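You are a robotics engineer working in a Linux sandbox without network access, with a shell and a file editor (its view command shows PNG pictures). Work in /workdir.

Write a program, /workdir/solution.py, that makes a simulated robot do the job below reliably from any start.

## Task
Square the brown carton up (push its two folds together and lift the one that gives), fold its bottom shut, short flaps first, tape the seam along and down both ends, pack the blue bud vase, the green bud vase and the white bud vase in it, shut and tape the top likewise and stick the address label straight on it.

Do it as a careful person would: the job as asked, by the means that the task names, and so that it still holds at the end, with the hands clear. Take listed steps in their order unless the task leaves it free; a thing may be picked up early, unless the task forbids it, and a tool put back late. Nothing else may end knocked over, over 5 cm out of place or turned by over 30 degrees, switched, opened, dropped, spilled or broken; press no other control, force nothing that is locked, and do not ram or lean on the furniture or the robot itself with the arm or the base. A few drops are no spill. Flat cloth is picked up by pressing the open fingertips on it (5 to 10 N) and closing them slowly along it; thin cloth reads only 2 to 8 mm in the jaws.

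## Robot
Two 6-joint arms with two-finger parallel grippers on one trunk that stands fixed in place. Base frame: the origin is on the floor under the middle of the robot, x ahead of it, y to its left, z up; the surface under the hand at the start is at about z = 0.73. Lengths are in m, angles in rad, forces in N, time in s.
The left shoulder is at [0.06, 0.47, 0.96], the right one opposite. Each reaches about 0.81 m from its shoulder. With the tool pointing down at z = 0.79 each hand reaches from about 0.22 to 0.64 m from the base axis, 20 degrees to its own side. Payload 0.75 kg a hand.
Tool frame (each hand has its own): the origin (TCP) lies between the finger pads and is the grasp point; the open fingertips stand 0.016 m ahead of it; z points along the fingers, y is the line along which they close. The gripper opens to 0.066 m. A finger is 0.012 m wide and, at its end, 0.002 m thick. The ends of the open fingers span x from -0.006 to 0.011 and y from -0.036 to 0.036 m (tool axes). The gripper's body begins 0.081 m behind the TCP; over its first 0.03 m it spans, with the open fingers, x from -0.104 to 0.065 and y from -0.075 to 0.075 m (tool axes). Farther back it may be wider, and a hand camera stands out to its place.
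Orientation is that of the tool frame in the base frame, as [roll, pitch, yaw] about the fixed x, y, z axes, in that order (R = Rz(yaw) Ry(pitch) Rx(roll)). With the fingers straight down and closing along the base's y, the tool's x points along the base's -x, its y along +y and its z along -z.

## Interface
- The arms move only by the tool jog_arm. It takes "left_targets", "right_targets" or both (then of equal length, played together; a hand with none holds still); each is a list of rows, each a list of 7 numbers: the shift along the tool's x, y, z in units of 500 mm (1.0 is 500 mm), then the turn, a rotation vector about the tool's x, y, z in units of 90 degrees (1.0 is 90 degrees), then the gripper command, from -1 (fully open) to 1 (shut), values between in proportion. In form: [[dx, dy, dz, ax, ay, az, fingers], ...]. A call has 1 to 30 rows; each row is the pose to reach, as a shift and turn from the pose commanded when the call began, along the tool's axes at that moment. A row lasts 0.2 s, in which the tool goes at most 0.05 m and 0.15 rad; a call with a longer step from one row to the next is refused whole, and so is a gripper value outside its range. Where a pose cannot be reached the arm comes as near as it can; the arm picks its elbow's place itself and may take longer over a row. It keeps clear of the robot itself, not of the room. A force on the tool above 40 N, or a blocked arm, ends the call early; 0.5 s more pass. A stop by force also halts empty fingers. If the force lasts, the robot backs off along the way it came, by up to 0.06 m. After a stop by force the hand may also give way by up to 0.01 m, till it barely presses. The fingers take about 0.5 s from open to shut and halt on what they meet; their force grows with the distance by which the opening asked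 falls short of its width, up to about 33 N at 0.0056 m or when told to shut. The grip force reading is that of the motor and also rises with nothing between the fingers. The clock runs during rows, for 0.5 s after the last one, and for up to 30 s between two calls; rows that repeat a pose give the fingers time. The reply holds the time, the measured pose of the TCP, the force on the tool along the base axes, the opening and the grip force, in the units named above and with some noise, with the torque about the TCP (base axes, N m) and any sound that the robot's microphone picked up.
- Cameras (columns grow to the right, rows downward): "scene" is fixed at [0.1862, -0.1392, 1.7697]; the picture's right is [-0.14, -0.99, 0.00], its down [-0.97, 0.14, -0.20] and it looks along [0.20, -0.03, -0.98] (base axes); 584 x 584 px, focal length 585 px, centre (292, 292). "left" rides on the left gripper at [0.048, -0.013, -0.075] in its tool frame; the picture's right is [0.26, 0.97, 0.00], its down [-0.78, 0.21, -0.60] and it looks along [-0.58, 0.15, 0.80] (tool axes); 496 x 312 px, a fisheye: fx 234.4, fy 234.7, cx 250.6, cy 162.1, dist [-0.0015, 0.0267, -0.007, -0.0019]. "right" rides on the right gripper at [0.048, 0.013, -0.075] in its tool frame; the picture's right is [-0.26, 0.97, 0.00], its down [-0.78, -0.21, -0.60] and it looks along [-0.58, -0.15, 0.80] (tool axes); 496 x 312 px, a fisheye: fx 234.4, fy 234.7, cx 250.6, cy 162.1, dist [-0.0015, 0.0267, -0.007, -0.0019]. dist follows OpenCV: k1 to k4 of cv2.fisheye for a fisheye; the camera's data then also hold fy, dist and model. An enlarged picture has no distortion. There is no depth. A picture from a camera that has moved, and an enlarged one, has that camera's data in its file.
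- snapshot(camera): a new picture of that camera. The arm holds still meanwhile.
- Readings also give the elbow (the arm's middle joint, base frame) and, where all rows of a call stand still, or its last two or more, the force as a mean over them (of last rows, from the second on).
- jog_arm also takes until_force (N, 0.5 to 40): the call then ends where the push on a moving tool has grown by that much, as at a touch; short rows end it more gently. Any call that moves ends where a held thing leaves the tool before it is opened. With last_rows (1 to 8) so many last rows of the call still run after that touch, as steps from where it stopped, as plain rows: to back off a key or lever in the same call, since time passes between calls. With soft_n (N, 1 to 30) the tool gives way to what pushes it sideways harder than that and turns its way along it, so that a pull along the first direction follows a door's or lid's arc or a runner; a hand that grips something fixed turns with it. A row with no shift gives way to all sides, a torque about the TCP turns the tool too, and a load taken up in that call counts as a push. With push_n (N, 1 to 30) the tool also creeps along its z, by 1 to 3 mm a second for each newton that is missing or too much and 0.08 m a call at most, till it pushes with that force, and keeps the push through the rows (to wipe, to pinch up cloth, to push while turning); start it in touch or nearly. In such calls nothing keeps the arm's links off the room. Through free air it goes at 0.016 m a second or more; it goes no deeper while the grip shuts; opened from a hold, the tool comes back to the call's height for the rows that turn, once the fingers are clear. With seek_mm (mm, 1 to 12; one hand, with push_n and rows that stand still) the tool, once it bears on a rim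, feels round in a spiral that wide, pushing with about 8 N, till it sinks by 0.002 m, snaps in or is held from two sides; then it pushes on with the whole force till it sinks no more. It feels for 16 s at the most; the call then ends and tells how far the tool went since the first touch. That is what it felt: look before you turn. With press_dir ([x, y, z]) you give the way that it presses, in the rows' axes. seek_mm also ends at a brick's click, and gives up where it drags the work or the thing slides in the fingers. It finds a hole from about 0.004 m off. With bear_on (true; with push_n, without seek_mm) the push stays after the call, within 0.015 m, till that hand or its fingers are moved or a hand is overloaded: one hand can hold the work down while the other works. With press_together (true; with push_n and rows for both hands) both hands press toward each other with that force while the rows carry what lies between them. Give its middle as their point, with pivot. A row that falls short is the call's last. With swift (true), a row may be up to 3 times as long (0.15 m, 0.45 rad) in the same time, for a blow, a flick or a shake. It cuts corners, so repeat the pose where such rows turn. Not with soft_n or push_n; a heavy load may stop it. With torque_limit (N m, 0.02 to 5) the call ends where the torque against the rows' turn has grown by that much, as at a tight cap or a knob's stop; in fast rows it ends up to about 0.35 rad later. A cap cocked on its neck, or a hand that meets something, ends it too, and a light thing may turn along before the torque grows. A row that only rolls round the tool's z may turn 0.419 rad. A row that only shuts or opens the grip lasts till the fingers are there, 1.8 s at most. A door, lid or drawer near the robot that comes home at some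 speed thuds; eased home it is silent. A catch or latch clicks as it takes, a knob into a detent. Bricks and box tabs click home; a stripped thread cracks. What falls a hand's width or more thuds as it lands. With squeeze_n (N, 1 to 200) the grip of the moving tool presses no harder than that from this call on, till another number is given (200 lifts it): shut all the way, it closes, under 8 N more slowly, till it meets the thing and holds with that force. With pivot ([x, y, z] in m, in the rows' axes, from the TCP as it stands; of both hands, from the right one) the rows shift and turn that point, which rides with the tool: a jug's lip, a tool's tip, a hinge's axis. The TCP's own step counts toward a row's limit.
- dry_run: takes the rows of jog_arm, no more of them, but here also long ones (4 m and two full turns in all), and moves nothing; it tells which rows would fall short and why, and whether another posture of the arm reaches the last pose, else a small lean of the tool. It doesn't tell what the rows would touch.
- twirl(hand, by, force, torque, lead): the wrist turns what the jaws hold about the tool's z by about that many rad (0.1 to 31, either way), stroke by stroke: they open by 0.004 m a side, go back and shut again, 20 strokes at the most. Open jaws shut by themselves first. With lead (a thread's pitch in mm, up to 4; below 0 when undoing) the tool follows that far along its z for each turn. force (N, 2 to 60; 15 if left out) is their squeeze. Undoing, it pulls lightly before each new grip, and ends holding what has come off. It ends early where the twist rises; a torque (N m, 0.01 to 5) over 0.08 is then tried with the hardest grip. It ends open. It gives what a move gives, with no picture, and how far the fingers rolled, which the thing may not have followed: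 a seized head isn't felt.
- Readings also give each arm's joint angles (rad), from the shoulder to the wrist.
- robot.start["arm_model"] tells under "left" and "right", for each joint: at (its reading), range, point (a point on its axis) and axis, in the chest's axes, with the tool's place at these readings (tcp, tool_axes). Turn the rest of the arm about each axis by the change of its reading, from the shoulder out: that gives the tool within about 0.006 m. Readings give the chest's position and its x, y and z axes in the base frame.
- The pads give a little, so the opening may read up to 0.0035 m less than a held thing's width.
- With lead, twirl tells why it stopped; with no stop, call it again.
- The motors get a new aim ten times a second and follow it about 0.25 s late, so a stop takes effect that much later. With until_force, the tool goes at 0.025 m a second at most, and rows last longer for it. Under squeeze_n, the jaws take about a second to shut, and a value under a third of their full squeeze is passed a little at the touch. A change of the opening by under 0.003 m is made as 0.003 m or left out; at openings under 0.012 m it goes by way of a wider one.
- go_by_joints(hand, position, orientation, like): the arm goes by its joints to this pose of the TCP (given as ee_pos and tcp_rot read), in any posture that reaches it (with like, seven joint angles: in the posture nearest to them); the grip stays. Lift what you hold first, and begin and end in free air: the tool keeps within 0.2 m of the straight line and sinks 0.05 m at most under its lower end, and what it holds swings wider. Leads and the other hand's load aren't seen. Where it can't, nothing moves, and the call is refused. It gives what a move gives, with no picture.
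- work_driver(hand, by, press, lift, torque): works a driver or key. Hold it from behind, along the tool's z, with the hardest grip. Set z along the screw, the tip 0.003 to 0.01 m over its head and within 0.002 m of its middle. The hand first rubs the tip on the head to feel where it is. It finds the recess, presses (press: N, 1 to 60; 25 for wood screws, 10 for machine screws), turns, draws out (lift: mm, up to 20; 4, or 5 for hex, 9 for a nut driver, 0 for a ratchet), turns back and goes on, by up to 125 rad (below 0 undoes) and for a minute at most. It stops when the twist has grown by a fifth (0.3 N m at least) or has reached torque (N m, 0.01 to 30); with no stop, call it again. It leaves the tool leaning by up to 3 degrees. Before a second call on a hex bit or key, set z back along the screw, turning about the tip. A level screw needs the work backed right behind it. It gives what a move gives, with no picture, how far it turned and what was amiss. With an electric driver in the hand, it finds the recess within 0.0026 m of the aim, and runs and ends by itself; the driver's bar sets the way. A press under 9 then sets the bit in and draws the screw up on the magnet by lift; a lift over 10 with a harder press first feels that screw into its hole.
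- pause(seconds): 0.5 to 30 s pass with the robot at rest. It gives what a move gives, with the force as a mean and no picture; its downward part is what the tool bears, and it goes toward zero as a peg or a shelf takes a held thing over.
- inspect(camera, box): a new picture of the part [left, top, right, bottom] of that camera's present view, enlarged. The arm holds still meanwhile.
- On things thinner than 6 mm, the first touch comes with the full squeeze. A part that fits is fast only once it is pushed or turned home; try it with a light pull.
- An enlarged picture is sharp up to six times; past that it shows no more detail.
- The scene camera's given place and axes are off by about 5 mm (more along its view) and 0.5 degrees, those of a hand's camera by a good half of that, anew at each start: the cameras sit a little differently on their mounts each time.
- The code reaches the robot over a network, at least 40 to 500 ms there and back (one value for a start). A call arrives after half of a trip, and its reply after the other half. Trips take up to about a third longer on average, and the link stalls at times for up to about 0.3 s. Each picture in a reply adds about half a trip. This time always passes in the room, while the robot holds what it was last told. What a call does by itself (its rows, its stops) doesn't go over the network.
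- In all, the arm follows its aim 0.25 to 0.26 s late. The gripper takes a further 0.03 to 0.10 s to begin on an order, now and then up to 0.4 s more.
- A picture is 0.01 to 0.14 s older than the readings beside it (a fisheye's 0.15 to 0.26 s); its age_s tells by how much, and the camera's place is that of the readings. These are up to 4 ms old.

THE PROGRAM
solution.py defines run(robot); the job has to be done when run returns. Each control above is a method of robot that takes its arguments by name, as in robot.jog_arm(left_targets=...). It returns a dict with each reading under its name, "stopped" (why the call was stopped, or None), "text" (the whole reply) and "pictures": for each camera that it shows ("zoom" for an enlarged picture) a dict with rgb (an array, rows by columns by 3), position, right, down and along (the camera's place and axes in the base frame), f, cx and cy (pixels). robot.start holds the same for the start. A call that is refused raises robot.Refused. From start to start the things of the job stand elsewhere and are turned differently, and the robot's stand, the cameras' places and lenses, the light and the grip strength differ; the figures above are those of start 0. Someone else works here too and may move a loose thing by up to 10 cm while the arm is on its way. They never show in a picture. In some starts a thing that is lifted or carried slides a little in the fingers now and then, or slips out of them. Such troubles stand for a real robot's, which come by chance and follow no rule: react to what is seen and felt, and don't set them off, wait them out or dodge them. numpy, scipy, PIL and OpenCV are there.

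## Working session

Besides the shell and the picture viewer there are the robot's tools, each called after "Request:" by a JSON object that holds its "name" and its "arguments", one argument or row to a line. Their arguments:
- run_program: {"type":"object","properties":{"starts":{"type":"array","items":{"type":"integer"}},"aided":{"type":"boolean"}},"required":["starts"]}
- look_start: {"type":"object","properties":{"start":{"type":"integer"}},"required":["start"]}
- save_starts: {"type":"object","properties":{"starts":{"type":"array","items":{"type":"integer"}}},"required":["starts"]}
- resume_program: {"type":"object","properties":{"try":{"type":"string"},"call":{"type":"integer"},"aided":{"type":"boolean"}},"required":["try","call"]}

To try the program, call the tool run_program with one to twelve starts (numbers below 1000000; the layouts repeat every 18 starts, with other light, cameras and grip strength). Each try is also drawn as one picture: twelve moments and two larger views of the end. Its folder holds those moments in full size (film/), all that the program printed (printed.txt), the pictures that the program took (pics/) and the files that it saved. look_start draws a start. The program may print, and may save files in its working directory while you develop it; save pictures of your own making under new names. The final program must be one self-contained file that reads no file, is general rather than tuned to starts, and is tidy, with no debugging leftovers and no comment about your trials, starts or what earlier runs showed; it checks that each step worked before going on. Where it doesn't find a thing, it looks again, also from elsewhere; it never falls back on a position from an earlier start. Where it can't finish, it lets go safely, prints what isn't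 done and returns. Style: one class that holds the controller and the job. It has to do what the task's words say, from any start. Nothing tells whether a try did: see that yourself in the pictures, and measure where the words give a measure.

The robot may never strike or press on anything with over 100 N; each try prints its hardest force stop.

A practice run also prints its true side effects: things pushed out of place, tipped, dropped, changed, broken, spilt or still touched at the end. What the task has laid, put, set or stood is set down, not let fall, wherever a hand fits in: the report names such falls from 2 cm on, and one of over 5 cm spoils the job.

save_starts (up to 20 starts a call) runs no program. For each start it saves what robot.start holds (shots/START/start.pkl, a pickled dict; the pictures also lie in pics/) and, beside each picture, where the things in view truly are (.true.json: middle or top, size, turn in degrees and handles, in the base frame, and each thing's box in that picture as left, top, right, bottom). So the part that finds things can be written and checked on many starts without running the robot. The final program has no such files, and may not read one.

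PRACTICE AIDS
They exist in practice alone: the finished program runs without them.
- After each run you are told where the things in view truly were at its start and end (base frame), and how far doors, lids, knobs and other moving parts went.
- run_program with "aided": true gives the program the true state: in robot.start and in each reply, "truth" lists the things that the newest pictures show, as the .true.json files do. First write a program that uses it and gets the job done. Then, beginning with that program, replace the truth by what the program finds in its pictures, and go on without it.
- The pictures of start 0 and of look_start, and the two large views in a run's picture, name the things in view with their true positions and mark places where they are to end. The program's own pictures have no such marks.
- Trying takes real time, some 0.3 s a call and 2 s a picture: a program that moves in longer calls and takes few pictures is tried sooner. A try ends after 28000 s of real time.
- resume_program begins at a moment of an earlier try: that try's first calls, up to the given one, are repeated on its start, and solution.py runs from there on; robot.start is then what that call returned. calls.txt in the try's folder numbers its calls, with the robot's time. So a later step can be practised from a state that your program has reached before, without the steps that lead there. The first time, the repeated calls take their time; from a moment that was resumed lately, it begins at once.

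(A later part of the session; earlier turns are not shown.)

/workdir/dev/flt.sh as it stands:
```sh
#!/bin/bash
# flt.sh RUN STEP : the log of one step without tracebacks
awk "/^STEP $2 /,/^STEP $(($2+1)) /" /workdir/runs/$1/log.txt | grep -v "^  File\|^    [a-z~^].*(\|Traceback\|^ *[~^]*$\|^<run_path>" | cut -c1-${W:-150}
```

```bash
cd /workdir/src; sed -n 400,630p 8_stages.py; cat 7_find.py
```

```text
        self.note_carton(box_shape(self.box, self.upright), self.box)
        return frames[-1]

    def tow(self):
        """Draws the carton to its site by a long flap, with whichever hand reaches it best."""
        def margins(hold):
            yield 0.02 - 0.0002 * abs(hold[3]) if abs(self.box[4 + hold[1]]) < 25 * DEG else -1
            yield leeway(hold[0], towing_way(self.box, self.site, self.upright, *hold[1:]), WIDE, self.obstacles(['carton']))

        (side, *hold), margin = best_of(itertools.product(SIDES, (FRONT, BACK), (-90, 90), (0, 18, -18)), margins)
        self.note('tow', side, hold, margin)  # dev
        if margin > -0.005:
            way = towing_way(self.box, self.site, self.upright, *hold)
            self.reach(side, way, WIDE)
            self.settle(0.012, **{side: way[1]})
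            self.pinch_flap(side)
            self.glide(0.01, **{side: way[2:-1]})
            self.fingers(side, 0.033)
            self.glide(**{side: way[-1]})
            self.box[:3] = self.site
            self.find_box()

    def strayed(self, distance, degrees):
        return norm(self.box[:2] - self.site[:2]) > distance or abs(self.box[2] - self.site[2]) > degrees * DEG

    def place_box(self):
        """Measures the standing carton and brings it back to its site. While open at both ends it would fold up if clamped."""
        self.find_box()
        stiff = self.upright or min(self.box[4 + NEAR], self.box[4 + FAR]) > 70 * DEG
        if self.strayed(0.04, 15) or self.strayed(0.015, 7) and not stiff:
            self.tow()
        if self.strayed(0.012, 5) and stiff:
            z = 0.005 if self.upright else -0.022
            self.both(self.clamp(0, z, self.site), 0.012, clamping, (0, z), (0, z, 0.02), (0, z + 0.1, 0.025))
            self.find_box()

    def lay_down(self):
        """Lifts the carton by two spots near its front wall, so that it turns between the fingertips onto its back wall."""
        frame = self.clamp(0.037, -0.005, self.site)
        self.both(frame, 0.005, clamping, *[(y, z, 0, LIFTING_CLAMP) for y, z in ((0.037, -0.005), (0.032, 0.034), (0.012, 0.049))])
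        self.wait(5)
        self.both(frame, 0.005, clamping, *[(y, z, 0, LIFTING_CLAMP) for y, z in ((0, 0.037), (-0.021, 0.027), (-0.021, 0.005))])
        self.both(frame, 0.005, clamping, (-0.027, -0.004, 0, LIFTING_CLAMP), (-0.027, -0.004))
        self.both(frame, 0.008, clamping, (-0.027, 0, 0.02), (-0.02, 0.08, 0.025))
        self.upright = True
        self.note_tube(laid(self.site))

    # ------------------------------------------------------------ packing

    def look_at_vase(self, side, colour):
        """Measures a vase with the camera of the hand that is about to take it."""
        foot = vase_below(*self.true(self.snapshot(side)), self.vases[colour])
        if foot is None:
            raise Trouble(f'the {colour} vase has been moved')
        self.note('vase', colour, (foot - self.vases[colour]) * 1000)  # dev
        self.note_vase(colour, foot)

    def take_vase(self, side, colour, heading, pitch):
        def hand(back):
            return vase_frame(self.vases[colour], heading) @ on_neck(pitch, back)

        self.reach(side, [hand(0.06), hand(0)], NECK_OPENING)
        self.look_at_vase(side, colour)
        self.settle(0.012, **{side: hand(0.027)})
        self.look_at_vase(side, colour)
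        self.settle(0.006, **{side: [hand(0.018), hand(0)]})
        self.fingers(side, 0, 20)
        self.note('neck', self.opening[side])  # dev
        self.hold(side, colour, 0.1, 0.03 * Z, VASE_POINTS, on_neck(pitch))
        self.glide(0.01, **{side: raised(hand(0), 0.035)})
        self.check_vase(side)

    def check_vase(self, side):
        if not 0.016 < self.opening[side] < 0.026:
            self.let_go(side, NECK_OPENING)
            raise Trouble('a vase is not in the fingers')

    def set_vase_down(self, side, foot):
        colour, grasp = self.load[side].name, self.load[side].grasp
        pitch = -np.arcsin(grasp[2, 2]) / DEG
        down = vase_frame(foot, best_hold(side, foot, (pitch,), self.obstacles())[0][0]) @ grasp
        self.reach(side, [raised(down, 0.035), down])
        self.check_vase(side)
        self.settle(0.01, **{side: raised(down, 0.012)})
        self.glide(0.004, **{side: raised(down, -0.002)})
        self.let_go(side, NECK_OPENING)
        self.lift_off(side)
        self.note_vase(colour, foot)

    def relay(self, colour, pitches):
        """Has the left hand bring a vase within the right one's reach."""
        foot, blocks = self.vases[colour], self.obstacles([colour])
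        (heading, pitch), _ = best_hold('left', foot, (80, 70, 60), blocks)
        spot, margin = plan_relay(foot, pitch, pitches, self.blocks['board'][0], self.edge, blocks)
        self.note('relay', spot, margin)  # dev
        if margin < 0:
            raise Trouble(f'there is no room to hand the {colour} vase on')
        self.take_vase('left', colour, heading, pitch)
        self.set_vase_down('left', spot)
        self.park('left')

    def pack_vase(self, colour):
        slot = SLOTS[COLOURS.index(colour)]
        (heading, pitch), margin = best_hold('right', self.vases[colour], slot[2], self.obstacles([colour]))
        if margin < 0.01:
            self.relay(colour, slot[2])
            (heading, pitch), _ = best_hold('right', self.vases[colour], slot[2], self.obstacles([colour]))
        self.take_vase('right', colour, heading, pitch)

        def way(skew):
            return [standing(self.box, True) @ T @ on_neck(pitch) for T in packing_way(slot, skew)]

        skew = max((0, -5, 5, -10, 10), key=lambda each: min(ease(easiest('right', way(each))), 0.15) - 0.002 * abs(each))
        self.reach('right', way(skew))
        self.check_vase('right')
        self.follow_box()
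        self.settle(0.012, right=way(skew)[1:3])
        self.glide(0.005, right=way(skew)[3:])
        self.rep('down')  # dev
        self.let_go('right', 0.036)
        self.glide(0.01, right=[raised(way(skew)[-1], 0.02), shifted(way(skew)[2], -0.01 * standing(self.box, True)[:3, 0] * np.sign(slot[0][0]))])
        self.lift_off('right', height=0.08)

    def is_packed(self, colour):
        """Looks down into the carton for a patch of a vase's glaze."""
        frame = standing(self.box, True)
        spots = apply(frame, grid(np.arange(-0.08, 0.081, 0.005), np.arange(-0.045, 0.046, 0.005), [0]))
        for view in self.tour('right', frame[:3, 3], 0.27, 3, (65, 80, 95, 110), cone=16):
            view = self.true(view)[0]
            glaze = np.nan_to_num(sample(view['maps'][colour], project(view, spots[:, None] + 0.014 * RING)))
            self.note('packed', colour, [round(float(np.nan_to_num(sample(view['maps'][c], project(view, spots[:, None] + 0.014 * RING))).mean(axis=1).max()), 2) for c in COLOURS])  # dev
            if glaze.mean(axis=1).max() > 0.55:
                return True
        return False

    # ------------------------------------------------------------ the label

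    def label_hold(self):
        """The skew with which the left hand takes the label and the pitch with which it lays it on."""
        def margins(hold):
            yield 0.02 - 0.0001 * sum(hold) + 0.0036
            yield leeway('left', carry(level(*self.label[:2], LABEL_Z, self.label[2]), peeling_way(hold[0])), LABEL_OPENING,
                         self.obstacles(['feeder']) + [TABLE_BLOCK])
            yield leeway('left', carry(standing(self.box, True) @ LABEL_PLACE, sticking_way(*hold)), 0, self.obstacles(['carton']))

        return best_of(itertools.product((0, 15, 30, 45), (36, 48)), margins)[0]

    def take_label(self):
        """Pinches the end that stands out from the feeder and peels the label off."""
        self.find_label()
        self.peeling = self.label_hold()
        way = [level(*self.label[:2], LABEL_Z, self.label[2]) @ T for T in peeling_way(self.peeling[0])]
        self.reach('left', way, LABEL_OPENING)
        views = self.true(self.snapshot('left'), self.zoom([*self.label[:2], LABEL_Z], 0.12))
        now, share, _ = refine(views, 'paper', label_shape, self.label, [0.01, 0.01, 0.05], (0.01, 0.005, 0.003))
        self.note('label near', self.peeling, (now - self.label) * [1000, 1000, 1 / DEG], share)  # dev
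        if share < 0.25 or norm(now[:2] - self.label[:2]) > 0.007:
            raise Trouble('the label has been moved')
        self.settle(0.01, left=way[1])
        self.glide(0.002, {'left': 0}, left=way[2])
        self.fingers('left', 0)
        self.glide(0.006, left=way[3:])
        self.hold('left', 'label', 0, 0 * Z, held_label_shape([LABEL_HALF[0], 0, 0, 35 * DEG, 0])[0], on_label(self.peeling[0], 28, 35))

    def put_label_back(self):
        way = [level(*self.label[:2], LABEL_Z, self.label[2]) @ T for T in peeling_way(self.peeling[0])[::-1]]
        self.reach('left', way)
        self.glide(0.006, left=way[1:4])
        self.let_go('left', LABEL_OPENING)
        self.glide(0.006, left=way[4:])
        self.park('left')

    def aim_label(self, place, lean):
        """Where to bring the label that hangs over its place, given how the cameras see it sit in the fingers."""
        def fit(views):
            found, share, _ = refine(views, 'paper', held_label_shape, guess, [0.01, 0.01, 0.1, 0.1, 0.003], (0.015, 0.008, 0.004, 0.003))
            self.note('label', (found - guess) * [1000, 1000, 1 / DEG, 1 / DEG, 1000], share)  # dev
            return found if share > 0.4 else None

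        end = apply(place, LABEL_HALF * X)
        found = guess = [*end[:2], bearing(place[:3, 0]), lean * DEG, end[2] + 0.01]
        with suppress(*[Trouble] * self.retrying):
            found = self.search('the held label', end, 0.12, self.tour('right', end, 0.2, 3, (50, 65), unit(place[:3, 0] + Z)), fit)
        return level(*end, guess[2]) @ inverse(level(*found[:2], end[2], found[2])) @ place

    def lay_label(self):
        """Lays the label down on the carton and has the right hand pin it while the left one lets go."""
        skew, pitch = self.peeling
        self.reach('left', carry(standing(self.box, True) @ LABEL_PLACE, sticking_way(skew, pitch)))
        place = self.follow_box() @ LABEL_PLACE
        self.settle(0.01, left=place @ on_label(skew, pitch, pitch + 7, 0, 0.01))
        way = self.aim_label(place, pitch + 7) @ np.array(sticking_way(skew, pitch))
        self.reach('right', carry(place, [pressing(0.13, 0, 0.06), pressing(-0.04, 0)]), 0)
        self.settle(0.02, right=place @ pressing(0.04, 0, 0.05)[0])
        self.settle(0.004, left=raised(way[1], 0.01))
        self.glide(0.004, left=list(way[1:5]))
        self.press(place, [(0.036, 0), (0.01, 0)])
        self.glide(0.01, right=carry(place, [pressing(0.01, 0, 0.006), pressing(0.01, 0), pressing(0.01, 0, 0, 7)]))
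        self.let_go('left', 0.008)
        self.glide(0.004, left=way[5])
        self.glide(left=raised(shifted(way[5], -0.04 * way[5][:3, 2]), 0.04))
        self.glide(0.01, right=carry(place, [pressing(0.01, 0), pressing(0.01, 0, 0.03)]))
        self.park('left')

    def smooth_label(self):
        place = standing(self.box, True) @ LABEL_PLACE
        if norm(tip_of(self.goal('right')) - place[:3, 3]) > 0.05:
            self.reach('right', carry(place, [pressing(0, 0, 0.04), pressing(-0.04, 0), pressing(0.04, 0)]), 0)
        self.press(place, itertools.product((-0.024, -0.043, 0, 0.022, 0.043), (0, -0.021, 0.021)))
        self.lift_off('right')

    def label_turn(self):
        """By how much the label on the carton is turned from the seam; None if it is not seen there."""
        place = standing(self.box, True) @ LABEL_PLACE
        views = [*self.tour('left', place[:3, 3], 0.25, 1, (55, 70), cone=40)]
        self.park()
        views.append(self.zoom(place[:3, 3], 0.14))
        shape, guess = partial(label_shape, height=place[2, 3]), [*place[:2, 3], self.box[2]]
        start, score = seek(self.true(*views), 'paper', shape, guess, 0.025, np.arange(-20, 21, 4) * DEG, 0.003)
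        found, share, _ = refine(self.true(*views), 'paper', shape, start, [0.02, 0.02, 0.1], (0.004, 0.003))
        self.note('label on', (found - guess) * [1000, 1000, 1 / DEG], score, share)  # dev
        return abs(found[2] - self.box[2]) if score > 0.18 and share > 0.4 else None

    def press(self, frame, spots):
        for x, y in spots:
            self.glide(0.012, right=carry(frame, [pressing(x, y, 0.012), pressing(x, y), pressing(x, y, 0, 7), pressing(x, y, 0, 7),
                                                  pressing(x, y), pressing(x, y, 0.012)]))

    # ------------------------------------------------------------ finding things

    def find_flat(self, guess=(0.42, -0.22, -np.pi / 2), reach=0.28):
        """Place of the flat carton, and the scene view that shows it."""
        self.scene = self.snapshot('scene')
        place, score = seek(self.true(self.scene), 'brown', flat_shape, guess, reach, np.arange(-90, 90, 4) * DEG, 0.006)
        view = self.zoom([*place[:2], TABLE], 0.24)
        place, share, _ = refine(self.true(view), 'brown', flat_shape, place, [0.02, 0.02, 0.1])
        if score < 0.2 or share < 0.4:
            raise Trouble('the flat carton was not found')
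        return place, view

    def measure_flat(self, count):
        """Finds the flat carton and calibrates the arms and cameras on it."""
        self.park()
        place, view = self.find_flat()
        for _ in range(3):
            views, first = [view], place
            for side in SIDES:
                views += self.tour(side, [*place[:2], TABLE], 0.34, count)
                self.park(side)
            place, view = self.find_flat(first, 0.14)
            if norm(place[:2] - first[:2]) < 0.003 and abs(place[2] - first[2]) < DEG:
                break
        else:
            raise Trouble('the flat carton does not keep still')
        for _ in range(2):
            traced = [(view, len(self.places), trace_flat(*self.true(view), place)) for view in views]
            sightings = self.sightings + [sighting for sighting in traced if sighting[2] is not None]
            self.errors, places = calibrate(sightings, self.places + [place], self.errors)
            place = places[-1]
        self.sightings, self.places = [(dict(view, rgb=None, maps=None), k, edges) for view, k, edges in sightings], places
        if min(sum(view['camera'] == side for view, _, _ in sightings) for side in SIDES) < 3:
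            raise Trouble('the hands did not see enough of the flat carton')
        self.note_tube([*place, FLAT_SKEW])

    def search(self, what, centre, half, tour, fit):
        """Looks with the scene camera, whose view an arm may block, and then along a hand's tour till the fit succeeds."""
        views = self.true(self.zoom(centre, half))
        for view in tour:
            views += self.true(view)
            for some in (views, views[1:])[:len(views) - 1]:
                found = fit(some)
                if found is not None:
                    return found
        raise Trouble(what + ' was not found')

    def search_table(self, what, side, centre, distance, fit):
        return self.search(what, centre, 0.25, self.tour(side, centre, distance, 5, (60, 72, 85)), fit)

    def ground(self, points):
        """Height of what a vase would stand on at these points."""
        over_board = block_distance(board_blocks(self.board)[0], points * [1, 1, 0] + BOARD_TOP * Z) < 0.001
        return np.where(over_board, BOARD_TOP, TABLE)

    def note_vase(self, colour, foot):
        self.vases[colour], self.blocks[colour] = foot, vase_blocks(foot)

    def find_vases(self, colours):
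        """Finds the board and the vases that are still to be packed."""
        def fit(views):
            board, score = seek(views, 'wood', board_shape, [0.38, 0.08, 0], 0.22, np.arange(0, 180, 5) * DEG)
            self.board, share, _ = refine(views, 'wood', board_shape, board, [0.02, 0.02, 0.1])
            feet = [seek_vase(views, colour, np.array([*board[:2], BOARD_TOP]), 0.2, self.ground) for colour in colours]
            return feet if score > 0.2 and share > 0.4 and all(foot is not None for foot in feet) else None

        guess = (0.38, 0.08) if self.board is None else self.board[:2]
        for colour, foot in zip(colours, self.search_table('a vase', 'left', [*guess, BOARD_TOP], 0.32, fit)):
            self.note_vase(colour, foot)
        self.blocks['board'] = board_blocks(self.board)

    def find_label(self):
        def fit(views):
            feeder, _ = seek(views, 'navy', feeder_shape, [0.55, 0.05, 0], 0.25, np.arange(-45, 45, 6) * DEG, 0.005)
            label, score = seek(views, 'paper', label_shape, feeder * [1, 1, 0], 0.045, np.arange(-60, 61, 4) * DEG, 0.003)
            label, share, _ = refine(views, 'paper', label_shape, label, [0.02, 0.02, 0.1], (0.006, 0.003))
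            return label if score > 0.18 and share > 0.4 else None

        guess = (0.53, 0.06) if self.label is None else self.label[:2]
        self.label = self.search_table('the label', 'left', [*guess, LABEL_Z], 0.28, fit)
        self.blocks['feeder'] = feeder_blocks(self.label)

    def find_gun(self):
        """Finds the tape gun on the right of the table or, if it was not laid back, any way round where it fell."""
        def fit(views):
            gun, score = seek(views, 'red', gun_shape, [*guess[:2], 0], reach, np.arange(-turn, turn + 1, 4) * DEG)
            gun, share, hits = refine(views, 'red', gun_shape, gun, [0.02, 0.02, 0.1])
            return gun if score > 0.2 and share > 0.4 and hits > 40 else None

        if self.gun_home is None:
            centre, guess, reach, turn = (0.42, -0.58), (0.56, -0.62), 0.22, 60
        else:
            centre, guess, reach, turn = self.fallen, self.fallen, 0.27, 180
        self.gun = self.search_table('the tape gun', 'right', [*centre[:2], GUN_Z], 0.36, fit)
        self.blocks['gun'] = gun_blocks(self.gun)

    def keep_watch(self):
        """Looks whether someone has moved the things that stand about, and finds those anew that look different."""
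        self.park()
        before, self.watched = self.watched, self.snapshot('scene')
        finders = [(list(self.vases), partial(self.find_vases, list(self.vases))), (['feeder'], self.find_label), (['gun'], self.find_gun)]
        self.note('watch', [round(float(changed(*self.true(before or self.watched, self.watched), self.blocks[name])), 2) for names, _ in finders for name in names if name in self.blocks])  # dev
        for names, find in finders if before else ():
            if any(changed(*self.true(before, self.watched), self.blocks[name]) > 0.4 for name in names if name in self.blocks):
                with suppress(Trouble):
                    find()
                self.park()
        if self.site is not None and min(work_margins(self.site, self.obstacles(['carton']), self.edge)) < 0:
            self.site = plan_work(self.obstacles(['carton']), self.edge)[0]

    def note_carton(self, solids, place):
        self.blocks['carton'] = carton_blocks(solids, level(*place[:2], TABLE, place[2]))

    def note_tube(self, tube):
        self.tube, self.stands = np.array(tube), False
        self.note_carton(tube_shape(self.tube, self.upright), self.tube)

    def find_tube(self):
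        """Measures the opened carton as it lies, from the scene camera and the right hand. Tells how well it fits."""
        guess, shape = self.tube, partial(tube_shape, shut=self.upright)
        self.park('left')
        views = [*self.tour('right', [*guess[:2], 0.79], 0.36, 2, (35, 50))]
        self.park('right')
        views.append(self.zoom([*guess[:2], 0.8], 0.3))
        fits = []
        for skew in np.array([90] if self.upright else [90, 65, 40, 20, 5]) * DEG:
            start, _ = seek(self.true(views[-1]), 'brown', shape, skewed(guess, skew), 0.12, np.arange(-40, 41, 4) * DEG, 0.005)
            fits.append(refine(self.true(*views), 'brown', shape, start, [0.02, 0.02, 0.1, 0.3], (0.02, 0.012, 0.006, 0.003)))
            if fits[-1][1] > 0.7:
                break
        tube, share, _ = max(fits, key=lambda fit: fit[1])
        self.note('tube', tube[:2], tube[2:] / DEG, share)  # dev
        if share < 0.4:
            raise Trouble('the lying carton was not found')
        self.note_tube(tube)
        return share

    def measure_tube(self):
        """Measures the lying carton, however far it has been opened."""
        if self.lifted:
            self.find_tube()
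            self.lifted = self.tube[3] > 5 * DEG
        if not self.lifted:
            self.measure_flat(3)

    def lies_still(self):
        view = self.true(self.zoom([*self.tube[:2], TABLE], 0.26))
        now, share, _ = refine(view, 'brown', lambda p: tube_shape([*p, self.tube[3]], self.upright), self.tube[:3],
                               [0.02, 0.02, 0.1], (0.02, 0.01, 0.004))
        leniency = 1 + 2 * np.sin(self.tube[3])
        self.note('lies', (now - self.tube[:3]) * [1000, 1000, 1 / DEG], share)  # dev
        return share > 0.45 and np.all(np.abs(now - self.tube[:3]) < leniency * np.array([0.004, 0.004, 2 * DEG]))

    def note_box(self, place, short, long):
        """Notes where the carton is expected to stand, square, with its short and long flaps at these angles."""
        self.box, self.stands = np.array([*place[:3], np.pi / 2, *np.array([short, long, short, long]) * DEG]), True
        self.note_carton(box_shape(self.box, self.upright), self.box)

    def fit_box(self, views, guess, reaches=(0.015, 0.008, 0.004, 0.003)):
        spread = [0.02, 0.02, 0.1, 0.05] + [0.15] * 4
        return refine(views, 'brown', partial(box_shape, upright=self.upright), guess, spread, reaches)[:2]

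    def find_box(self):
        """Measures the standing carton, whose flaps may not be as expected, with all cameras. Tells how well it fits."""
        def sought(flaps, degrees):
            shape, turns = partial(box_shape, upright=self.upright), np.arange(-degrees, degrees + 1, 4) * DEG
            return seek(self.true(views[0]), 'brown', shape, [*self.box[:3], np.pi / 2, *flaps], 0.14, turns)[0]

        self.park()
        views = [self.zoom(standing(self.box, self.upright)[:3, 3] + 0.03 * Z, 0.27)]
        guess = sought(self.box[4:], 40)
        self.note_carton(box_shape(guess, self.upright), guess)
        for side in SIDES:
            views += self.tour(side, standing(guess, self.upright)[:3, 3], 0.36, 1, (40, 50, 60))
            self.park(side)
        fits = [self.fit_box(self.true(*views), guess)]
        for flaps in FLAP_STATES if fits[0][1] < 0.65 or self.retrying else ():
            fits.append(self.fit_box(self.true(*views), sought(np.tile(flaps, 2) * DEG, 88)))
        box, share = max(fits, key=lambda fit: fit[1] + 0.03 * (fit is fits[0]))
        self.note('box', box[:2], box[2:] / DEG, [round(fit[1], 2) for fit in fits[1:]], share)  # dev
        if share < 0.5:
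            raise Trouble('the standing carton was not found')
        box[4:] = np.roll(box[4:], 2 * (abs(wrap(box[2] - self.site[2])) > np.pi / 2))
        box[2] = self.site[2] + wrap(2 * (box[2] - self.site[2])) / 2
        self.box = box
        self.note_carton(box_shape(box, self.upright), box)
        return share

    def find_carton(self, shut):
        """Finds out whether the carton lies or stands and, once its bottom is shut, which way up."""
        lying_fit = standing_fit = 0
        self.upright, self.tube = shut, laid(self.site) if shut else self.tube
        with suppress(Trouble):
            lying_fit = self.find_tube()
        self.upright = False
        self.note_box(self.site, 90 * shut, 90 * shut)
        with suppress(Trouble):
            standing_fit = self.find_box()
        if not lying_fit and not standing_fit:
            raise Trouble('the carton was not found')
        if lying_fit > standing_fit:
            self.upright = shut
            self.note_tube(self.tube)
        elif shut and not self.seam_is_taped():
            self.upright = True
            self.note_box(self.box, 0, 0)

    def follow_box(self, angles=None):
        """Checks with the scene camera that the carton has shifted little, and gives its frame as it stands now."""
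        self.box[4:] = self.box[4:] if angles is None else np.array(angles) * DEG
        view = self.true(self.zoom(standing(self.box, self.upright)[:3, 3], 0.22))
        now, share = self.fit_box(view, self.box, (0.015, 0.008, 0.004))
        self.note('still', (now - self.box)[:2] * 1000, (now - self.box)[2:] / DEG, share)  # dev
        if share < 0.45 or norm(now[:2] - self.box[:2]) > 0.018 or abs(now[2] - self.box[2]) > 8 * DEG:
            raise Trouble('the carton has been moved')
        self.box[:3] = now[:3]
        return standing(self.box, self.upright)
```

```bash
cd /workdir/src; cp -r /workdir/src /workdir/src_bak10; cat t57.py; sed -n 1,200p 1_base.py; cat ed.py; cat dev.py | sed -n 1,144p
```

```text
from t_util import *
import os
for d in sorted(sum((glob.glob('/workdir/runs/%s_start*'%r) for r in sys.argv[1:]),[])):
    run=os.path.basename(d)
    if not os.path.exists(d+'/shots.pkl'): continue
    D=pickle.load(open(d+'/shots.pkl','rb')); out=run
    for tag in ('taping the bottom','taping the top'):
        L=[l for l in D['log'] if l[0]=='right' and l[6]>0.3 and tag in l[5] and l[1]=='jog' and forward('right',l[2])[0,3]>0.55 and forward('right',l[2])[2,3]>0.88]
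        if L: out+=' | q3 %.2f Fmax %.0f'%(min(l[2][2] for l in L),max(norm(l[4][:3]) for l in L))
        N=[l for l in D['log'] if l[0]=='right' and l[6]>0.3 and tag in l[5] and forward('right',l[2])[0,3]<0.25 and forward('right',l[2])[1,3]>-0.15]
        if N: out+=' near ease %.2f'%min(ease(l[2][None]) for l in N)
    s=state(run+'/m5') if os.path.exists(d+'/m5.pkl') else None
    if s: print(out,'site',s['site'][:2],round(s['site'][2]/DEG),'box',s['box'][:2],round(s['box'][2]/DEG))
"""Squares a flat carton, shuts and tapes its bottom, packs three vases, shuts and tapes its top and labels it.

The carton's frame has its origin in the middle of the carton, x along the seam toward the near end,
y toward the front wall (the right arm's side) and z along the tube.
"""
import itertools
import re
from collections import namedtuple
from contextlib import suppress
from functools import partial

import cv2
import numpy as np
from scipy.optimize import least_squares
from scipy.spatial.transform import Rotation

DEG = np.pi / 180
X, Y, Z = np.eye(3)
SIDES = ('left', 'right')
TABLE = 0.73

# Arms
SIGN = {'left': -1.0, 'right': 1.0}
SHOULDER = {'left': np.array([0.06, 0.47, 0.96]), 'right': np.array([0.06, -0.47, 0.96])}
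UPPER_ARM, ELBOW_BEND, FOREARM, HAND = 0.30594, 0.1962, 0.3, 0.1997
JOINT_LOW = np.array([-3.054, -1.815, 0.035, -3.054, -1.8326, -3.054])
JOINT_HIGH = np.array([3.054, 1.2217, 3.1067, 3.054, 2.199, 3.054])
JOINT_FRICTION = np.array([0.003, 0.009, 0.009, 0.0033, 0.0048, 0.004])
LOAD_FRICTION = np.array([0, 0.487, 0, 0, 0, 0])
JOINT_STIFFNESS = np.array([140.0, 265, 227, 50, 50, 15])
TIP, WIDE = 0.016, 0.066

# Carton: half of its inner length and width, half heights at the long and short hinges, flap and card
HALF_L, HALF_W, LONG_H, SHORT_H, FLAP, CARD = 0.1, 0.065, 0.048, 0.0445, 0.066, 0.0035
FLAT_SKEW = 2 * DEG


# ---------------------------------------------------------------- geometry

def spin(axis, angle):
    """Rotation about a base axis; an array of angles gives an array of rotations."""
    i, j = (axis + 1) % 3, (axis + 2) % 3
    R = np.zeros(np.shape(angle) + (3, 3))
    R[..., axis, axis] = 1
    R[..., i, i] = R[..., j, j] = np.cos(angle)
    R[..., j, i] = np.sin(angle)
    R[..., i, j] = -R[..., j, i]
    return R


def pose(position, R=np.eye(3)):
    T = np.zeros(np.shape(R)[:-2] + (4, 4))
    T[..., :3, :3], T[..., :3, 3], T[..., 3, 3] = R, position, 1
    return T


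def level(x, y, z, yaw):
    return pose([x, y, z], spin(2, yaw))


def inverse(T):
    return pose(-T[:3, :3].T @ T[:3, 3], T[:3, :3].T)


def apply(T, points):
    """Points given in the frame T (or in each of an array of frames), in the frame that T is given in."""
    points = np.asarray(points, float)
    if T.ndim == 2:
        return points @ T[:3, :3].T + T[:3, 3]
    return points @ T[:, :3, :3].transpose(0, 2, 1) + T[:, None, :3, 3]


def shifted(T, offset):
    return pose(T[:3, 3] + offset, T[:3, :3])


def split(waypoint):
    """Pose and push of a waypoint, which is a pose alone or a pose with a force to push with."""
    return waypoint if isinstance(waypoint, tuple) else (waypoint, np.zeros(3))


def carry(T, waypoints):
    """Waypoints given in the frame T, in the frame that T is given in."""
    return [(T @ place, T[:3, :3] @ push) for place, push in map(split, waypoints)]


def raised(waypoint, height):
    return shifted(split(waypoint)[0], height * Z)


def above(side, waypoint, height):
    """The pose from which a hand comes down to a waypoint: higher, and a little nearer to its shoulder."""
    T = split(waypoint)[0]
    return shifted(T, height * (Z + 0.3 * unit((SHOULDER[side] - T[:3, 3]) * [1, 1, 0])))


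def twist(vector):
    """The pose for a shift and a rotation vector."""
    return pose(vector[:3], Rotation.from_rotvec(vector[3:]).as_matrix())


def rotation_vector(R):
    return Rotation.from_matrix(R).as_rotvec()


def norm(v):
    return np.linalg.norm(v, axis=-1)


def unit(v):
    return np.asarray(v, float) / (norm(v)[..., None] + 1e-12)


def wrap(angle):
    return (angle + np.pi) % (2 * np.pi) - np.pi


def bearing(v):
    return np.arctan2(v[1], v[0])


def toward(heading):
    return np.array([np.cos(heading), np.sin(heading), 0.0])


def apart(A, B):
    """Distance and angle between two poses."""
    return norm(A[:3, 3] - B[:3, 3]), np.arccos(np.clip((np.sum(A[:3, :3] * B[:3, :3]) - 1) / 2, -1, 1))


def between(A, B, count):
    """So many poses on the straight way from A to B, B being the last."""
    parts = np.arange(1, count + 1)[:, None] / count
    turns = Rotation.from_rotvec(parts * rotation_vector(A[:3, :3].T @ B[:3, :3])).as_matrix()
    return list(pose(A[:3, 3] + parts * (B[:3, 3] - A[:3, 3]), A[:3, :3] @ turns))


def filled(waypoints):
    """The poses of waypoints, with more on the straight ways between them."""
    poses = [split(waypoint)[0] for waypoint in waypoints]
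    return poses[:1] + [T for A, B in zip(poses, poses[1:]) for T in between(A, B, 1 + int(np.divide(apart(A, B), (0.04, 0.15)).max()))]


def tool(heading, pitch, roll=0.0):
    """Orientation of a tool that points toward a heading, pitch degrees below level; at roll 0 its camera is under it."""
    return spin(2, heading) @ spin(1, (90 + pitch) * DEG) @ spin(2, roll * DEG)


def tip_at(point, R, x=0.003, y=0.0):
    """Tool pose that brings the spot (x, y) of the fingers' end to a point."""
    return pose(np.asarray(point) - R @ [x, y, TIP], R)


def tip_of(T, x=0.003, y=0.0):
    return apply(T, [x, y, TIP])


# ---------------------------------------------------------------- kinematics

def chain(side, q):
    """Tool pose, elbow, wrist and joint axes of a posture, or of an array of postures."""
    s, q = SIGN[side], np.asarray(q).T
    waist = spin(2, s * q[0])
    elbow = SHOULDER[side] + (waist @ spin(1, q[1] + ELBOW_BEND))[..., 2] * UPPER_ARM
    fore = waist @ spin(1, q[1] + q[2])
    wrist = elbow + fore[..., 2] * FOREARM
    rolled = fore @ spin(2, s * q[3])
    R = rolled @ spin(1, q[4]) @ spin(2, s * q[5])
    axes = [s * waist[..., 2], waist[..., 1], waist[..., 1], s * fore[..., 2], rolled[..., 1], s * R[..., 2]]
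    return pose(wrist + R[..., 2] * HAND, R), elbow, wrist, np.array(axes)


def forward(side, q):
    return chain(side, q)[0]


def postures(side, T):
    """The joint angles that give a tool pose: with the wrist bent either way, or none."""
    wrist = T[:3, 3] - HAND * T[:3, 2] - SHOULDER[side]
    cosine = (wrist @ wrist - UPPER_ARM ** 2 - FOREARM ** 2) / (2 * UPPER_ARM * FOREARM)
    if abs(cosine) > 0.975:
        return []
    s, waist, bend = SIGN[side], bearing(wrist), np.arccos(cosine)
    shoulder = (np.arctan2(norm(wrist[:2]), wrist[2]) - ELBOW_BEND
                - np.arctan2(FOREARM * np.sin(bend), UPPER_ARM + FOREARM * cosine))
    M = (spin(2, waist) @ spin(1, shoulder + bend + ELBOW_BEND)).T @ T[:3, :3]
    a, b, c = np.arctan2(M[1, 2], M[0, 2]), np.arccos(np.clip(M[2, 2], -1, 1)), np.arctan2(M[2, 1], -M[2, 0])
    arm = [s * waist, shoulder, bend + ELBOW_BEND]
    return [np.array(arm + [s * a, b, s * c]), np.array(arm + [s * wrap(a + np.pi), -b, s * wrap(c + np.pi)])]


def within_reach(side, T):
    """A pose, drawn toward the shoulder if it lies a little beyond the arm's reach."""
    wrist = T[:3, 3] - HAND * T[:3, 2] - SHOULDER[side]
    return shifted(T, -unit(wrist) * np.clip(norm(wrist) - 0.598, 0, 0.025))


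def give(side, q, force, load):
    """How far the soft joints yield to the arm's weight, to a push with that force and to a load (mass, centre)."""
    T, elbow, wrist, axes = chain(side, q)
def sub(f,a,b,n=1):
    s=open(f).read(); assert s.count(a)>=1,(f,a); assert n!=1 or s.count(a)==1,('many',f,a); open(f,'w').write(s.replace(a,b))
def between(f,start,end,new):
    s=open(f).read(); i=s.index(start); j=s.index(end,i+1) if end else len(s); open(f,'w').write(s[:i]+new+s[j:])


# ================================================================ development only
import pickle, time, traceback, builtins
LOG = open('log.txt', 'w', buffering=1)
def print(*a, loud=False):
    builtins.print(*a, file=LOG)
    if loud or globals().get('LOUD'): builtins.print(*a)
np.set_printoptions(precision=3, suppress=True, linewidth=200)


def true_box(things):
    A, B = [], []
    side = {'left': (-0.10175, 0, 0.0445), 'right': (0.10175, 0, 0.0445), 'front': (0, 0.06675, 0.048), 'back': (0, -0.06675, 0.048)}
    for t in things:
        w = t['name'].split()
        if w[:2] != ['brown', 'carton'] or w[-1] == 'inside': continue
        x, y, h = side['front' if len(w) == 2 else w[2]]
        if w[-1] == 'flap': A.append([x, y, h if w[3] == 'top' else -h]); B.append(t['pivot'])
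        else: A.append([x, y, 0]); B.append(t['centre'])
    if len(A) < 3: return None
    A, B = np.array(A), np.array(B); R = Rotation.align_vectors(B - B.mean(0), A - A.mean(0))[0].as_matrix()
    return pose(B.mean(0) - R @ A.mean(0), R)


def true_gun(things, guess):
    g = [t for t in things if t['name'] == 'red tape gun']
    if not g: return None
    g = g[0]
    def T(v): return pose(guess[:3, 3] + v[:3], Rotation.from_rotvec(v[3:]).as_matrix() @ guess[:3, :3])
    def f(v):
        G = T(v); x = G[:3, 0]
        r = [G[:3] @ [-0.1415, 0.051, 0, 1] - g['centre'], G[:3] @ [-0.2345, 0.0335, 0, 1] - g['handles'][0], [0.1 * (np.arccos(G[2, 2]) - g['tilt'] * DEG)], 0.002 * v[3:], [0.1 * (x[1] * np.cos(g['yaw'] * DEG) - x[0] * np.sin(g['yaw'] * DEG))]]
        r.append([0.5 * (np.abs(G[2, :3]) @ [0.307, 0.125, 0.058] - g['foot_top_z'][1] + g['foot_top_z'][0])])
        return np.concatenate(r)
    return T(min((least_squares(f, np.r_[0, 0, 0, guess[:3, 1] * a]) for a in (0.01, 0.3, -0.3)), key=lambda r: r.cost).x)


class Spy:
    """Passes calls on to the robot and keeps the last reply, the truth and the time."""
    def __init__(self, robot):
        self.inner, self.start, self.Refused = robot, robot.start, robot.Refused
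        self.things, self.known, self.time, self.calls, self.last = [], {}, 0, 0, robot.start
    def __getattr__(self, name):
        def call(**k):
            try: r = getattr(self.inner, name)(**k)
            except self.Refused as e:
                print('   refused', name, str(e)[:120]); raise
            self.calls += 1; self.time = r.get('time', self.time)
            if 'left_ee_pos' in r: self.last = r
            if r.get('truth'):
                self.things = r['truth']
                for t in r['truth']: self.known[t['name']] = t
            extra = [l[:150] for l in r['text'].split('\n') if l and ('reach' in l or not l.startswith(('left', 'right', 'time', 'chest', 'stops so far', 'heard: rip')))]
            if extra and name in ('jog_arm', 'go_by_joints'): print('   >>', self.calls, extra)
            return r
        return call


class Dev(Packer):
    def __init__(self, robot, state=None):
        self.shots = []; self.tag = ''; self.log = []
        super().__init__(Spy(robot))
        if state:
            d = pickle.load(open('/workdir/runs/' + state + '.pkl', 'rb')); self.robot.calls = d.pop('calls'); self.robot.known = d.pop('known')
            d['order'] = {s: Order(*o) for s, o in d['order'].items()}
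            d['load'] = {s: Load(*o) for s, o in d['load'].items()}
            self.__dict__.update(d); self.stands = d.get('stands', self.box is not None)
            if self.leads['left'][1, 1] > 0.011: self.leads = {side: np.zeros((2, 6)) for side in SIDES}
            if 'STOOD' in globals(): self.__dict__.update(STOOD)
    def developed(self, picture, camera):
        v = super().developed(picture, camera)
        with open('shots.stream', 'ab') as f: pickle.dump(dict({k: x for k, x in v.items() if k != 'maps'}, call=self.robot.calls, truth=self.robot.things, tag=self.tag, errors=self.errors.copy(), white=np.median(self.whites[camera], axis=0) if self.whites[camera] else np.ones(3), qs=dict(self.q)), f)
        return v
    def play(self, orders, *a, **k):
        super().play(orders, *a, **k); self.jot(orders, 'jog')
    def send_by_joints(self, side, order):
        r = super().send_by_joints(side, order); self.jot([side], 'joints'); return r
    def jot(self, sides, how):
        r = self.robot.last
        self.log += [(s, how, self.q[s].copy(), tuple(self.order[s]), np.r_[r[s + '_force'], r[s + '_wrist_torque']], self.tag, self.load[s].mass) for s in sides]
    def mark(self, name):
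        self.wait(0.5)
        d = {k: v for k, v in self.__dict__.items() if k not in ('robot', 'shots', 'sightings', 'log') and not callable(v)}
        d['order'] = {s: tuple(o) for s, o in self.order.items()}; d['load'] = {s: tuple(o) for s, o in self.load.items()}; d['calls'] = self.robot.calls; d['known'] = self.robot.known
        d['sightings'] = [({k: x for k, x in v.items() if k not in ('maps', 'rgb')}, k, e) for v, k, e in self.sightings]
        pickle.dump(d, open(name + '.pkl', 'wb')); print('MARK', name, 'call', self.robot.calls, 't', self.robot.time)
    def note(self, *what): print('  ', *what)
    def attempt(self, name, step):
        self.tag = name; self.count = getattr(self, 'count', -1) + 1; self.mark('m%d' % self.count); print('STEP', self.count, name)
        try: return super().attempt(name, step)
        finally:
            self.see('after'); self.vrep()
            if self.box is not None and 'label' in name: self.lab('label')
    def recover(self):
        print('TROUBLE', self.count, 'call', self.robot.calls, traceback.format_exc().strip().split('\n')[-1][-90:], loud=True); print(traceback.format_exc()[-900:]); self.rep(); self.see('trouble', half=0.4)
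        print('  things', [(t['name'], t['centre'], t.get('tilt')) for t in self.robot.things if 'carton' not in t['name']])
        try: return super().recover()
        except Exception: print('IN RECOVER', traceback.format_exc()[-500:]); raise
    def save(self):
        pickle.dump(dict(shots=self.shots, errors=self.errors, known=self.robot.known, log=self.log), open('shots.pkl', 'wb'))
    def flaps(self):
        return ' '.join(''.join(w[0] for w in t['name'].split()[2:]) + '=%.1f' % t['now'] for t in sorted(self.robot.things, key=lambda t: t['name']) if 'now' in t)
    def grasp_from_truth(self):
        G0 = self.at('right') @ inverse(self.grasp); G = true_gun(self.robot.things, G0); B = true_box(self.robot.things)
        if G is None or B is None: return print('   gun unseen')
        G = shifted(G, standing(self.box, self.upright)[:3, 3] - B[:3, 3]) if not hasattr(self, 'gauge') else shifted(G, self.gauge)
        D = inverse(G0) @ G
        print('    gun slip', np.round(rotation_vector(D[:3, :3]) / DEG, 1), np.round(D[:3, 3] * 1000), 'roller', apply(inverse(standing(self.box, self.upright)), G[:3, 3]) - LONG_H * Z, self.opening['right'], len(self.heard), self.heard[-1:])
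        return G
    def lab(self, tag):
        self.zoom(standing(self.box, True)[:3, 3] + 0.05 * Z, 0.12); B = true_box(self.robot.things)
        for t in self.robot.things:
            if t['name'] == 'address label' and B is not None:
                B = B @ pose(0 * Z, spin(2, np.pi * (B[:3, 0] @ toward(self.box[2]) < 0)))
                print('   ', tag, np.round(1000 * (apply(inverse(B), t['centre']) - (LONG_H + CARD / 2) * Z), 1), 'yaw %.1f' % ((t['yaw'] - bearing(B[:3, 0]) / DEG) % 180 - 90), t['tilt'], t['foot_top_z'], 'box', B[:2, 3], round(bearing(B[:3, 0]) / DEG, 1))
    def vrep(self):
        B = true_box(self.robot.things)
        if B is not None and self.box is not None:
            if B[2, 2] < 0: return
            B = B @ pose(0 * Z, spin(2, np.pi * (B[:3, 0] @ toward(self.box[2]) < 0)))
            print('    vases', *[(np.round(1000 * (apply(inverse(B), t['centre']) + (LONG_H - CARD / 2 - 0.035) * Z)).astype(int).tolist(), t['tilt']) for t in self.robot.things if t['name'] == 'bud vase'])
    def legs(self, views, frame, side):
        for view in views:
            v = self.true(view)[0]; d = np.arange(0.004, 0.06, 0.002); spots = grid([-SIGN[side] * (HALF_L + CARD)], [0], LONG_H - d)
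            middle, *sides = (np.mean([np.log(colours_at(v, apply(frame, spots + (y + e) * Y))) @ [1, -1, 0] for e in np.linspace(-0.006, 0.006, 7)], axis=0) for y in (0.005, -0.04, 0.04))
            print('    leg', side, ''.join('#' if c > 0.035 else '.' for c in middle - np.maximum(*sides)), '(4mm + 2mm each)')
            yield view
    def rep(self, tag=''):
        r = self.robot.last
        print(' ', tag, *[f"{s[0]} {tip_of(self.at(s))} e{np.round((self.at(s) - self.goal(s))[:3, 3] * 1000).astype(int)} F{np.round(r[s + '_force']).astype(int)}" for s in SIDES])
    def see(self, tag='', at=(0.39, -0.2, 0.82), half=0.22):
        self.tag = tag; self.zoom(np.array(at), half); B = true_box(self.robot.things)
        print(f' [{self.robot.time:.0f}] {tag}:', self.flaps(), '' if B is None else f'box {B[:3, 3]} yaw {bearing(B[:3, 0]) / DEG:.1f} z {B[:3, 2].round(2)}')
        return B


def run(robot):
    job = Dev(robot, globals().get('STATE'))
    t0 = time.time()
    try: experiment(job)
    except Exception: print(traceback.format_exc()[-600:], loud=True)
    finally: job.save(); print('end', job.robot.time, 'calls', job.robot.calls, 'real %.0f' % (time.time() - t0), 'step', getattr(job, 'count', None), 'MB', __import__('resource').getrusage(0).ru_maxrss // 1024, loud=True)
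```

```bash
cd /workdir; dev/flt.sh 133_start4032 5 | head -80; cd src; python3 t57.py 133 129
```

```text
STEP 5 shutting and taping the bottom
   watch [0.0, 0.0, 0.0, 0.0, 0.0]
   box [ 0.396 -0.192] [142.081  89.502  84.779 -10.107  86.524 -12.043] [] 0.8312387791741472
   still [ 1.185 -0.36 ] [ 0.385 -0.064  4.224 -0.722  3.346  1.169] 0.9518716577540107
   box [ 0.403 -0.205] [148.006  87.442  85.145 -10.174  87.942 -12.097] [] 0.8471223021582733
   still [ 0.497 -0.821] [ 0.461 -1.049  3.472 -0.346  0.84   0.059] 0.9811320754716981
  long l [ 0.391 -0.181  0.898] e[-3  0  1] F[-4  5 12] r [ 0.377 -0.208  0.899] e[-1  2  3] F[ 2  1 15]
  two l [ 0.367 -0.185  0.898] e[-4  3  2] F[ 12 -20   8] r [ 0.375 -0.207  0.899] e[-2  3  2] F[ 0  0 15]
  held l [ 0.365 -0.184  0.897] e[-6  5  0] F[ 3 -3 13] r [ 0.351 -0.253  0.964] e[ 0 -1 -3] F[ 7  5 -4]
   gun q [-0.48   0.001  2.469  1.493  0.197  1.402] [-0.48   0.474  2.478  2.726  0.503  0.121] 0.11673066182665291
   gun near [-0.906  0.559 -0.424] 1.0 57
   handle 0.0218 23.7
   slip [ 1.891 -0.835 -2.095] [-0.543 -9.35  -0.39 ] [0.98]
   still [3.613 3.392] [-1.922  0.749  0.     0.     0.     0.   ] 0.75
   slip [-0.314 -0.48  -0.033] [-0.151  0.545  0.003] [0.93, 0.95]
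   gun [ -0.14   0.   115.  ] [-0.138 -0.    -0.001] []
   gun [ -0.14   -0.039 120.   ] [-0.138 -0.002 -0.037] []
   gun [ -0.14   -0.039 120.   ] [-0.137 -0.    -0.04 ] []
   slip [-0.062  0.389  0.14 ] [ 0.353  0.403 -0.454] [0.85, 0.88]
   gun [ -0.14   -0.038 120.   ] [-0.138 -0.001 -0.038] []
   gun [ -0.14   -0.038 120.   ] [-0.136  0.001 -0.04 ] ['heard: rip']
   slip [ 0.652 -0.409  0.151] [0.169 0.132 0.6  ] [0.83, 0.85]
   gun [ -0.14   -0.012 124.   ] [-0.136  0.    -0.012] []
   >> 383 ['stopped in row 3 (right hand): the force on the tool passed its limit at 40 N (the readings are from after the stop); the commanded pose i
   >> 386 ['stopped in row 3 (right hand): the force on the tool passed its limit at 40 N (the readings are from after the stop); the commanded pose i
Trouble with shutting and taping the bottom: an arm was stopped: stopped in row 3 (right hand): the force on the tool passed its limit at 40 N (the re
TROUBLE 5 call 388 at 40 N (the readings are from after the stop); the commanded pose is now the measured one
dab(-1, 124, LEG_TOPS):
   l [ 0.361 -0.182  0.898] e[-9  6  2] F[-2  5 17] r [ 0.634 -0.328  1.001] e[-2  1 -3] F[-28   2 -10]
 [626] trouble:  
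  things []
   >> 391 ['heard: snap']
  laid l [ 0.366 -0.159  1.025] e[ 2  1 12] F[ 4 -6 -2] r [ 0.417 -0.609  0.74 ] e[ 3 -1  3] F[-10   6   6]
   watch [0.0, 0.0, 0.0, 0.0, 0.47]
   box [ 0.401 -0.2  ] [148.095  88.088  89.591  52.549  89.641  53.132] [0.43, 0.48, 0.55, 0.81, 0.65] 0.8086785009861933
   redder [ -1.  -1.  -0.  -0.  -2.  -1. -12. -12. -10. -13. -13. -14. -11.  -1.  -2.  -1.   0.   0.   1.]
   still [-0.64  -0.256] [-0.07  -0.299  0.752  0.532  0.    -0.613] 0.8797814207650273
  long l [ 0.389 -0.175  0.897] e[-4  0  1] F[ 4 -8 13] r [ 0.374 -0.205  0.9  ] e[-1 -1  3] F[-3 -1 14]
  two l [ 0.365 -0.181  0.897] e[-3  2  0] F[ 12 -20   7] r [ 0.375 -0.204  0.899] e[ 0 -1  2] F[-3 -1 15]
  held l [ 0.363 -0.179  0.898] e[-6  4  1] F[  7 -13  14] r [ 0.347 -0.247  0.966] e[-1 -1  0] F[10  6 -1]
   gun q [-0.493  0.014  2.451  1.46   0.212  1.417] [-0.493  0.478  2.46   2.684  0.493  0.142] 0.1319717186035726
   gun near [-0.752  0.308 -0.427] 1.0 58
   handle 0.0218 23.9
   slip [ 3.976 -1.063 -0.778] [-0.541 -9.117 -0.33 ] [0.97]
   still [1.244 0.499] [-0.171  0.004  0.     0.     0.     0.   ] 0.7428571428571429
   slip [-0.035 -0.193  0.056] [-0.025  0.642  0.314] [0.88, 0.88]
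   gun [ -0.14   0.   115.  ] [-0.138  0.001  0.002] []
   gun [ -0.14   -0.039 120.   ] [-0.139  0.001 -0.04 ] []
   gun [ -0.14   -0.039 120.   ] [-0.137  0.001 -0.037] []
   slip [-0.21   0.819  0.205] [ 0.361  0.166 -0.749] [0.88, 0.86]
   gun [ -0.14   -0.038 120.   ] [-0.137  0.001 -0.037] []
   gun [ -0.14   -0.038 120.   ] [-0.139 -0.001 -0.038] []
   slip [ 0.353 -0.277  0.12 ] [ 0.061 -0.181  0.772] [0.85, 0.85]
   gun [ -0.14   -0.037 120.   ] [-0.14  -0.    -0.038] []
   gun [ -0.14   -0.037 120.   ] [-0.138  0.    -0.037] []
   slip [0.296 0.338 0.131] [ 0.214  0.376 -0.238] [0.83, 0.83]
   gun [ -0.14   -0.033 120.   ] [-0.138 -0.001 -0.033] []
   gun [ -0.14   -0.033 120.   ] [-0.137  0.002 -0.033] []
   slip [0.266 0.067 0.099] [ 0.058 -0.587  0.141] [0.87, 0.87]
   gun [ -0.14   -0.028 120.   ] [-0.139  0.002 -0.029] []
   gun [ -0.14   -0.028 120.   ] [-0.137  0.002 -0.026] ['heard: rip']
   slip [ 0.799 -0.507  0.021] [-0.011  0.65   0.263] [0.85, 0.85]
   gun [ -0.14   -0.012 124.   ] [-0.132  0.003 -0.012] []
   >> 486 ['stopped in row 3 (right hand): the force on the tool passed its limit at 40 N (the readings are from after the stop); the commanded pose i
   >> 489 ['stopped in row 3 (right hand): the force on the tool passed its limit at 40 N (the readings are from after the stop); the commanded pose i
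Trouble with shutting and taping the bottom: an arm was stopped: stopped in row 3 (right hand): the force on the tool passed its limit at 40 N (the re
TROUBLE 5 call 491 at 40 N (the readings are from after the stop); the commanded pose is now the measured one
dab(-1, 124, LEG_TOPS):
   l [ 0.36  -0.176  0.897] e[-9  7  1] F[  7 -11  20] r [ 0.631 -0.321  1.005] e[0 0 0] F[-31   2 -10]
 [783] trouble:  
  things []
   >> 494 ['heard: snap']
  laid l [ 0.364 -0.151  1.02 ] e[2 2 7] F[ 3 -6 -2] r [ 0.418 -0.611  0.739] e[3 0 4] F[-9  5 13]
   watch [0.0, 0.0, 0.0, 0.0, 0.31]
   box [ 0.397 -0.197] [148.402  87.76   89.438  52.811  89.098  53.205] [0.4, 0.54, 0.57, 0.82, 0.64] 0.8231827111984283
   redder [ -2.  -0.  -1.  -1.  -2.  -1. -13. -12. -11. -13. -13. -14.  -8.  -2.  -0.   0.   0.  -0.   0.]
   still [-0.579 -0.128] [-0.175 -0.39   1.12   0.197  0.    -0.705] 0.8695652173913043
  long l [ 0.386 -0.172  0.897] e[-2  0  0] F[ 10 -14  13] r [ 0.37  -0.202  0.9  ] e[-1 -1  3] F[-3 -1 13]
  two l [ 0.36  -0.179  0.897] e[-5  1  1] F[ 10 -18   8] r [ 0.37  -0.201  0.899] e[-1  0  3] F[-2 -1 13]
  held l [ 0.357 -0.176  0.897] e[-7  4  1] F[  7 -14  14] r [ 0.347 -0.243  0.967] e[3 0 0] F[ 8  6 -2]
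129_start4042 | q3 1.05 Fmax 22 near ease 0.68 | q3 1.28 Fmax 18 near ease 0.52 site [ 0.4  -0.17] 142 box [ 0.391 -0.159] 138
129_start4043 | q3 1.07 Fmax 23 near ease 0.82 | q3 1.23 Fmax 21 near ease 0.62 site [ 0.39  -0.215] 142 box [ 0.38  -0.208] 141
129_start4044 | q3 0.89 Fmax 29 near ease 0.69 | q3 1.24 Fmax 21 near ease 0.62 site [ 0.385 -0.22 ] 142 box [ 0.368 -0.203] 141
129_start4045 | q3 1.01 Fmax 23 near ease 0.65 | q3 1.28 Fmax 19 near ease 0.47 site [ 0.4  -0.17] 142 box [ 0.383 -0.157] 140
129_start4046 | q3 0.99 Fmax 24 near ease 0.69 | q3 1.24 Fmax 20 near ease 0.55 site [ 0.4   -0.175] 142 box [ 0.388 -0.173] 137
129_start4047 | q3 1.05 Fmax 22 near ease 0.71 | q3 1.32 Fmax 18 near ease 0.52 site [ 0.4  -0.17] 142 box [ 0.39  -0.158] 137
133_start4030 | q3 1.02 Fmax 24 near ease 0.67 | q3 1.26 Fmax 19 near ease 0.51 site [ 0.4  -0.17] 142 box [ 0.391 -0.157] 137
133_start4031 | q3 1.06 Fmax 24 near ease 0.72 | q3 1.24 Fmax 21 near ease 0.53 site [ 0.405 -0.175] 142 box [ 0.395 -0.163] 138
133_start4032 | q3 0.54 Fmax 33 site [ 0.405 -0.2  ] 146 box [ 0.396 -0.192] 142
133_start4033 | q3 0.82 Fmax 29 near ease 0.65 | q3 1.14 Fmax 23 near ease 0.45 site [ 0.4  -0.17] 142 box [ 0.386 -0.148] 137
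133_start4034 | q3 1.11 Fmax 20 near ease 0.70 | q3 1.23 Fmax 19 near ease 0.51 site [ 0.405 -0.175] 142 box [ 0.39  -0.159] 139
133_start4035 | q3 0.58 Fmax 30 | q3 0.91 Fmax 23 near ease 0.64 site [ 0.405 -0.2  ] 146 box [ 0.389 -0.191] 145
```

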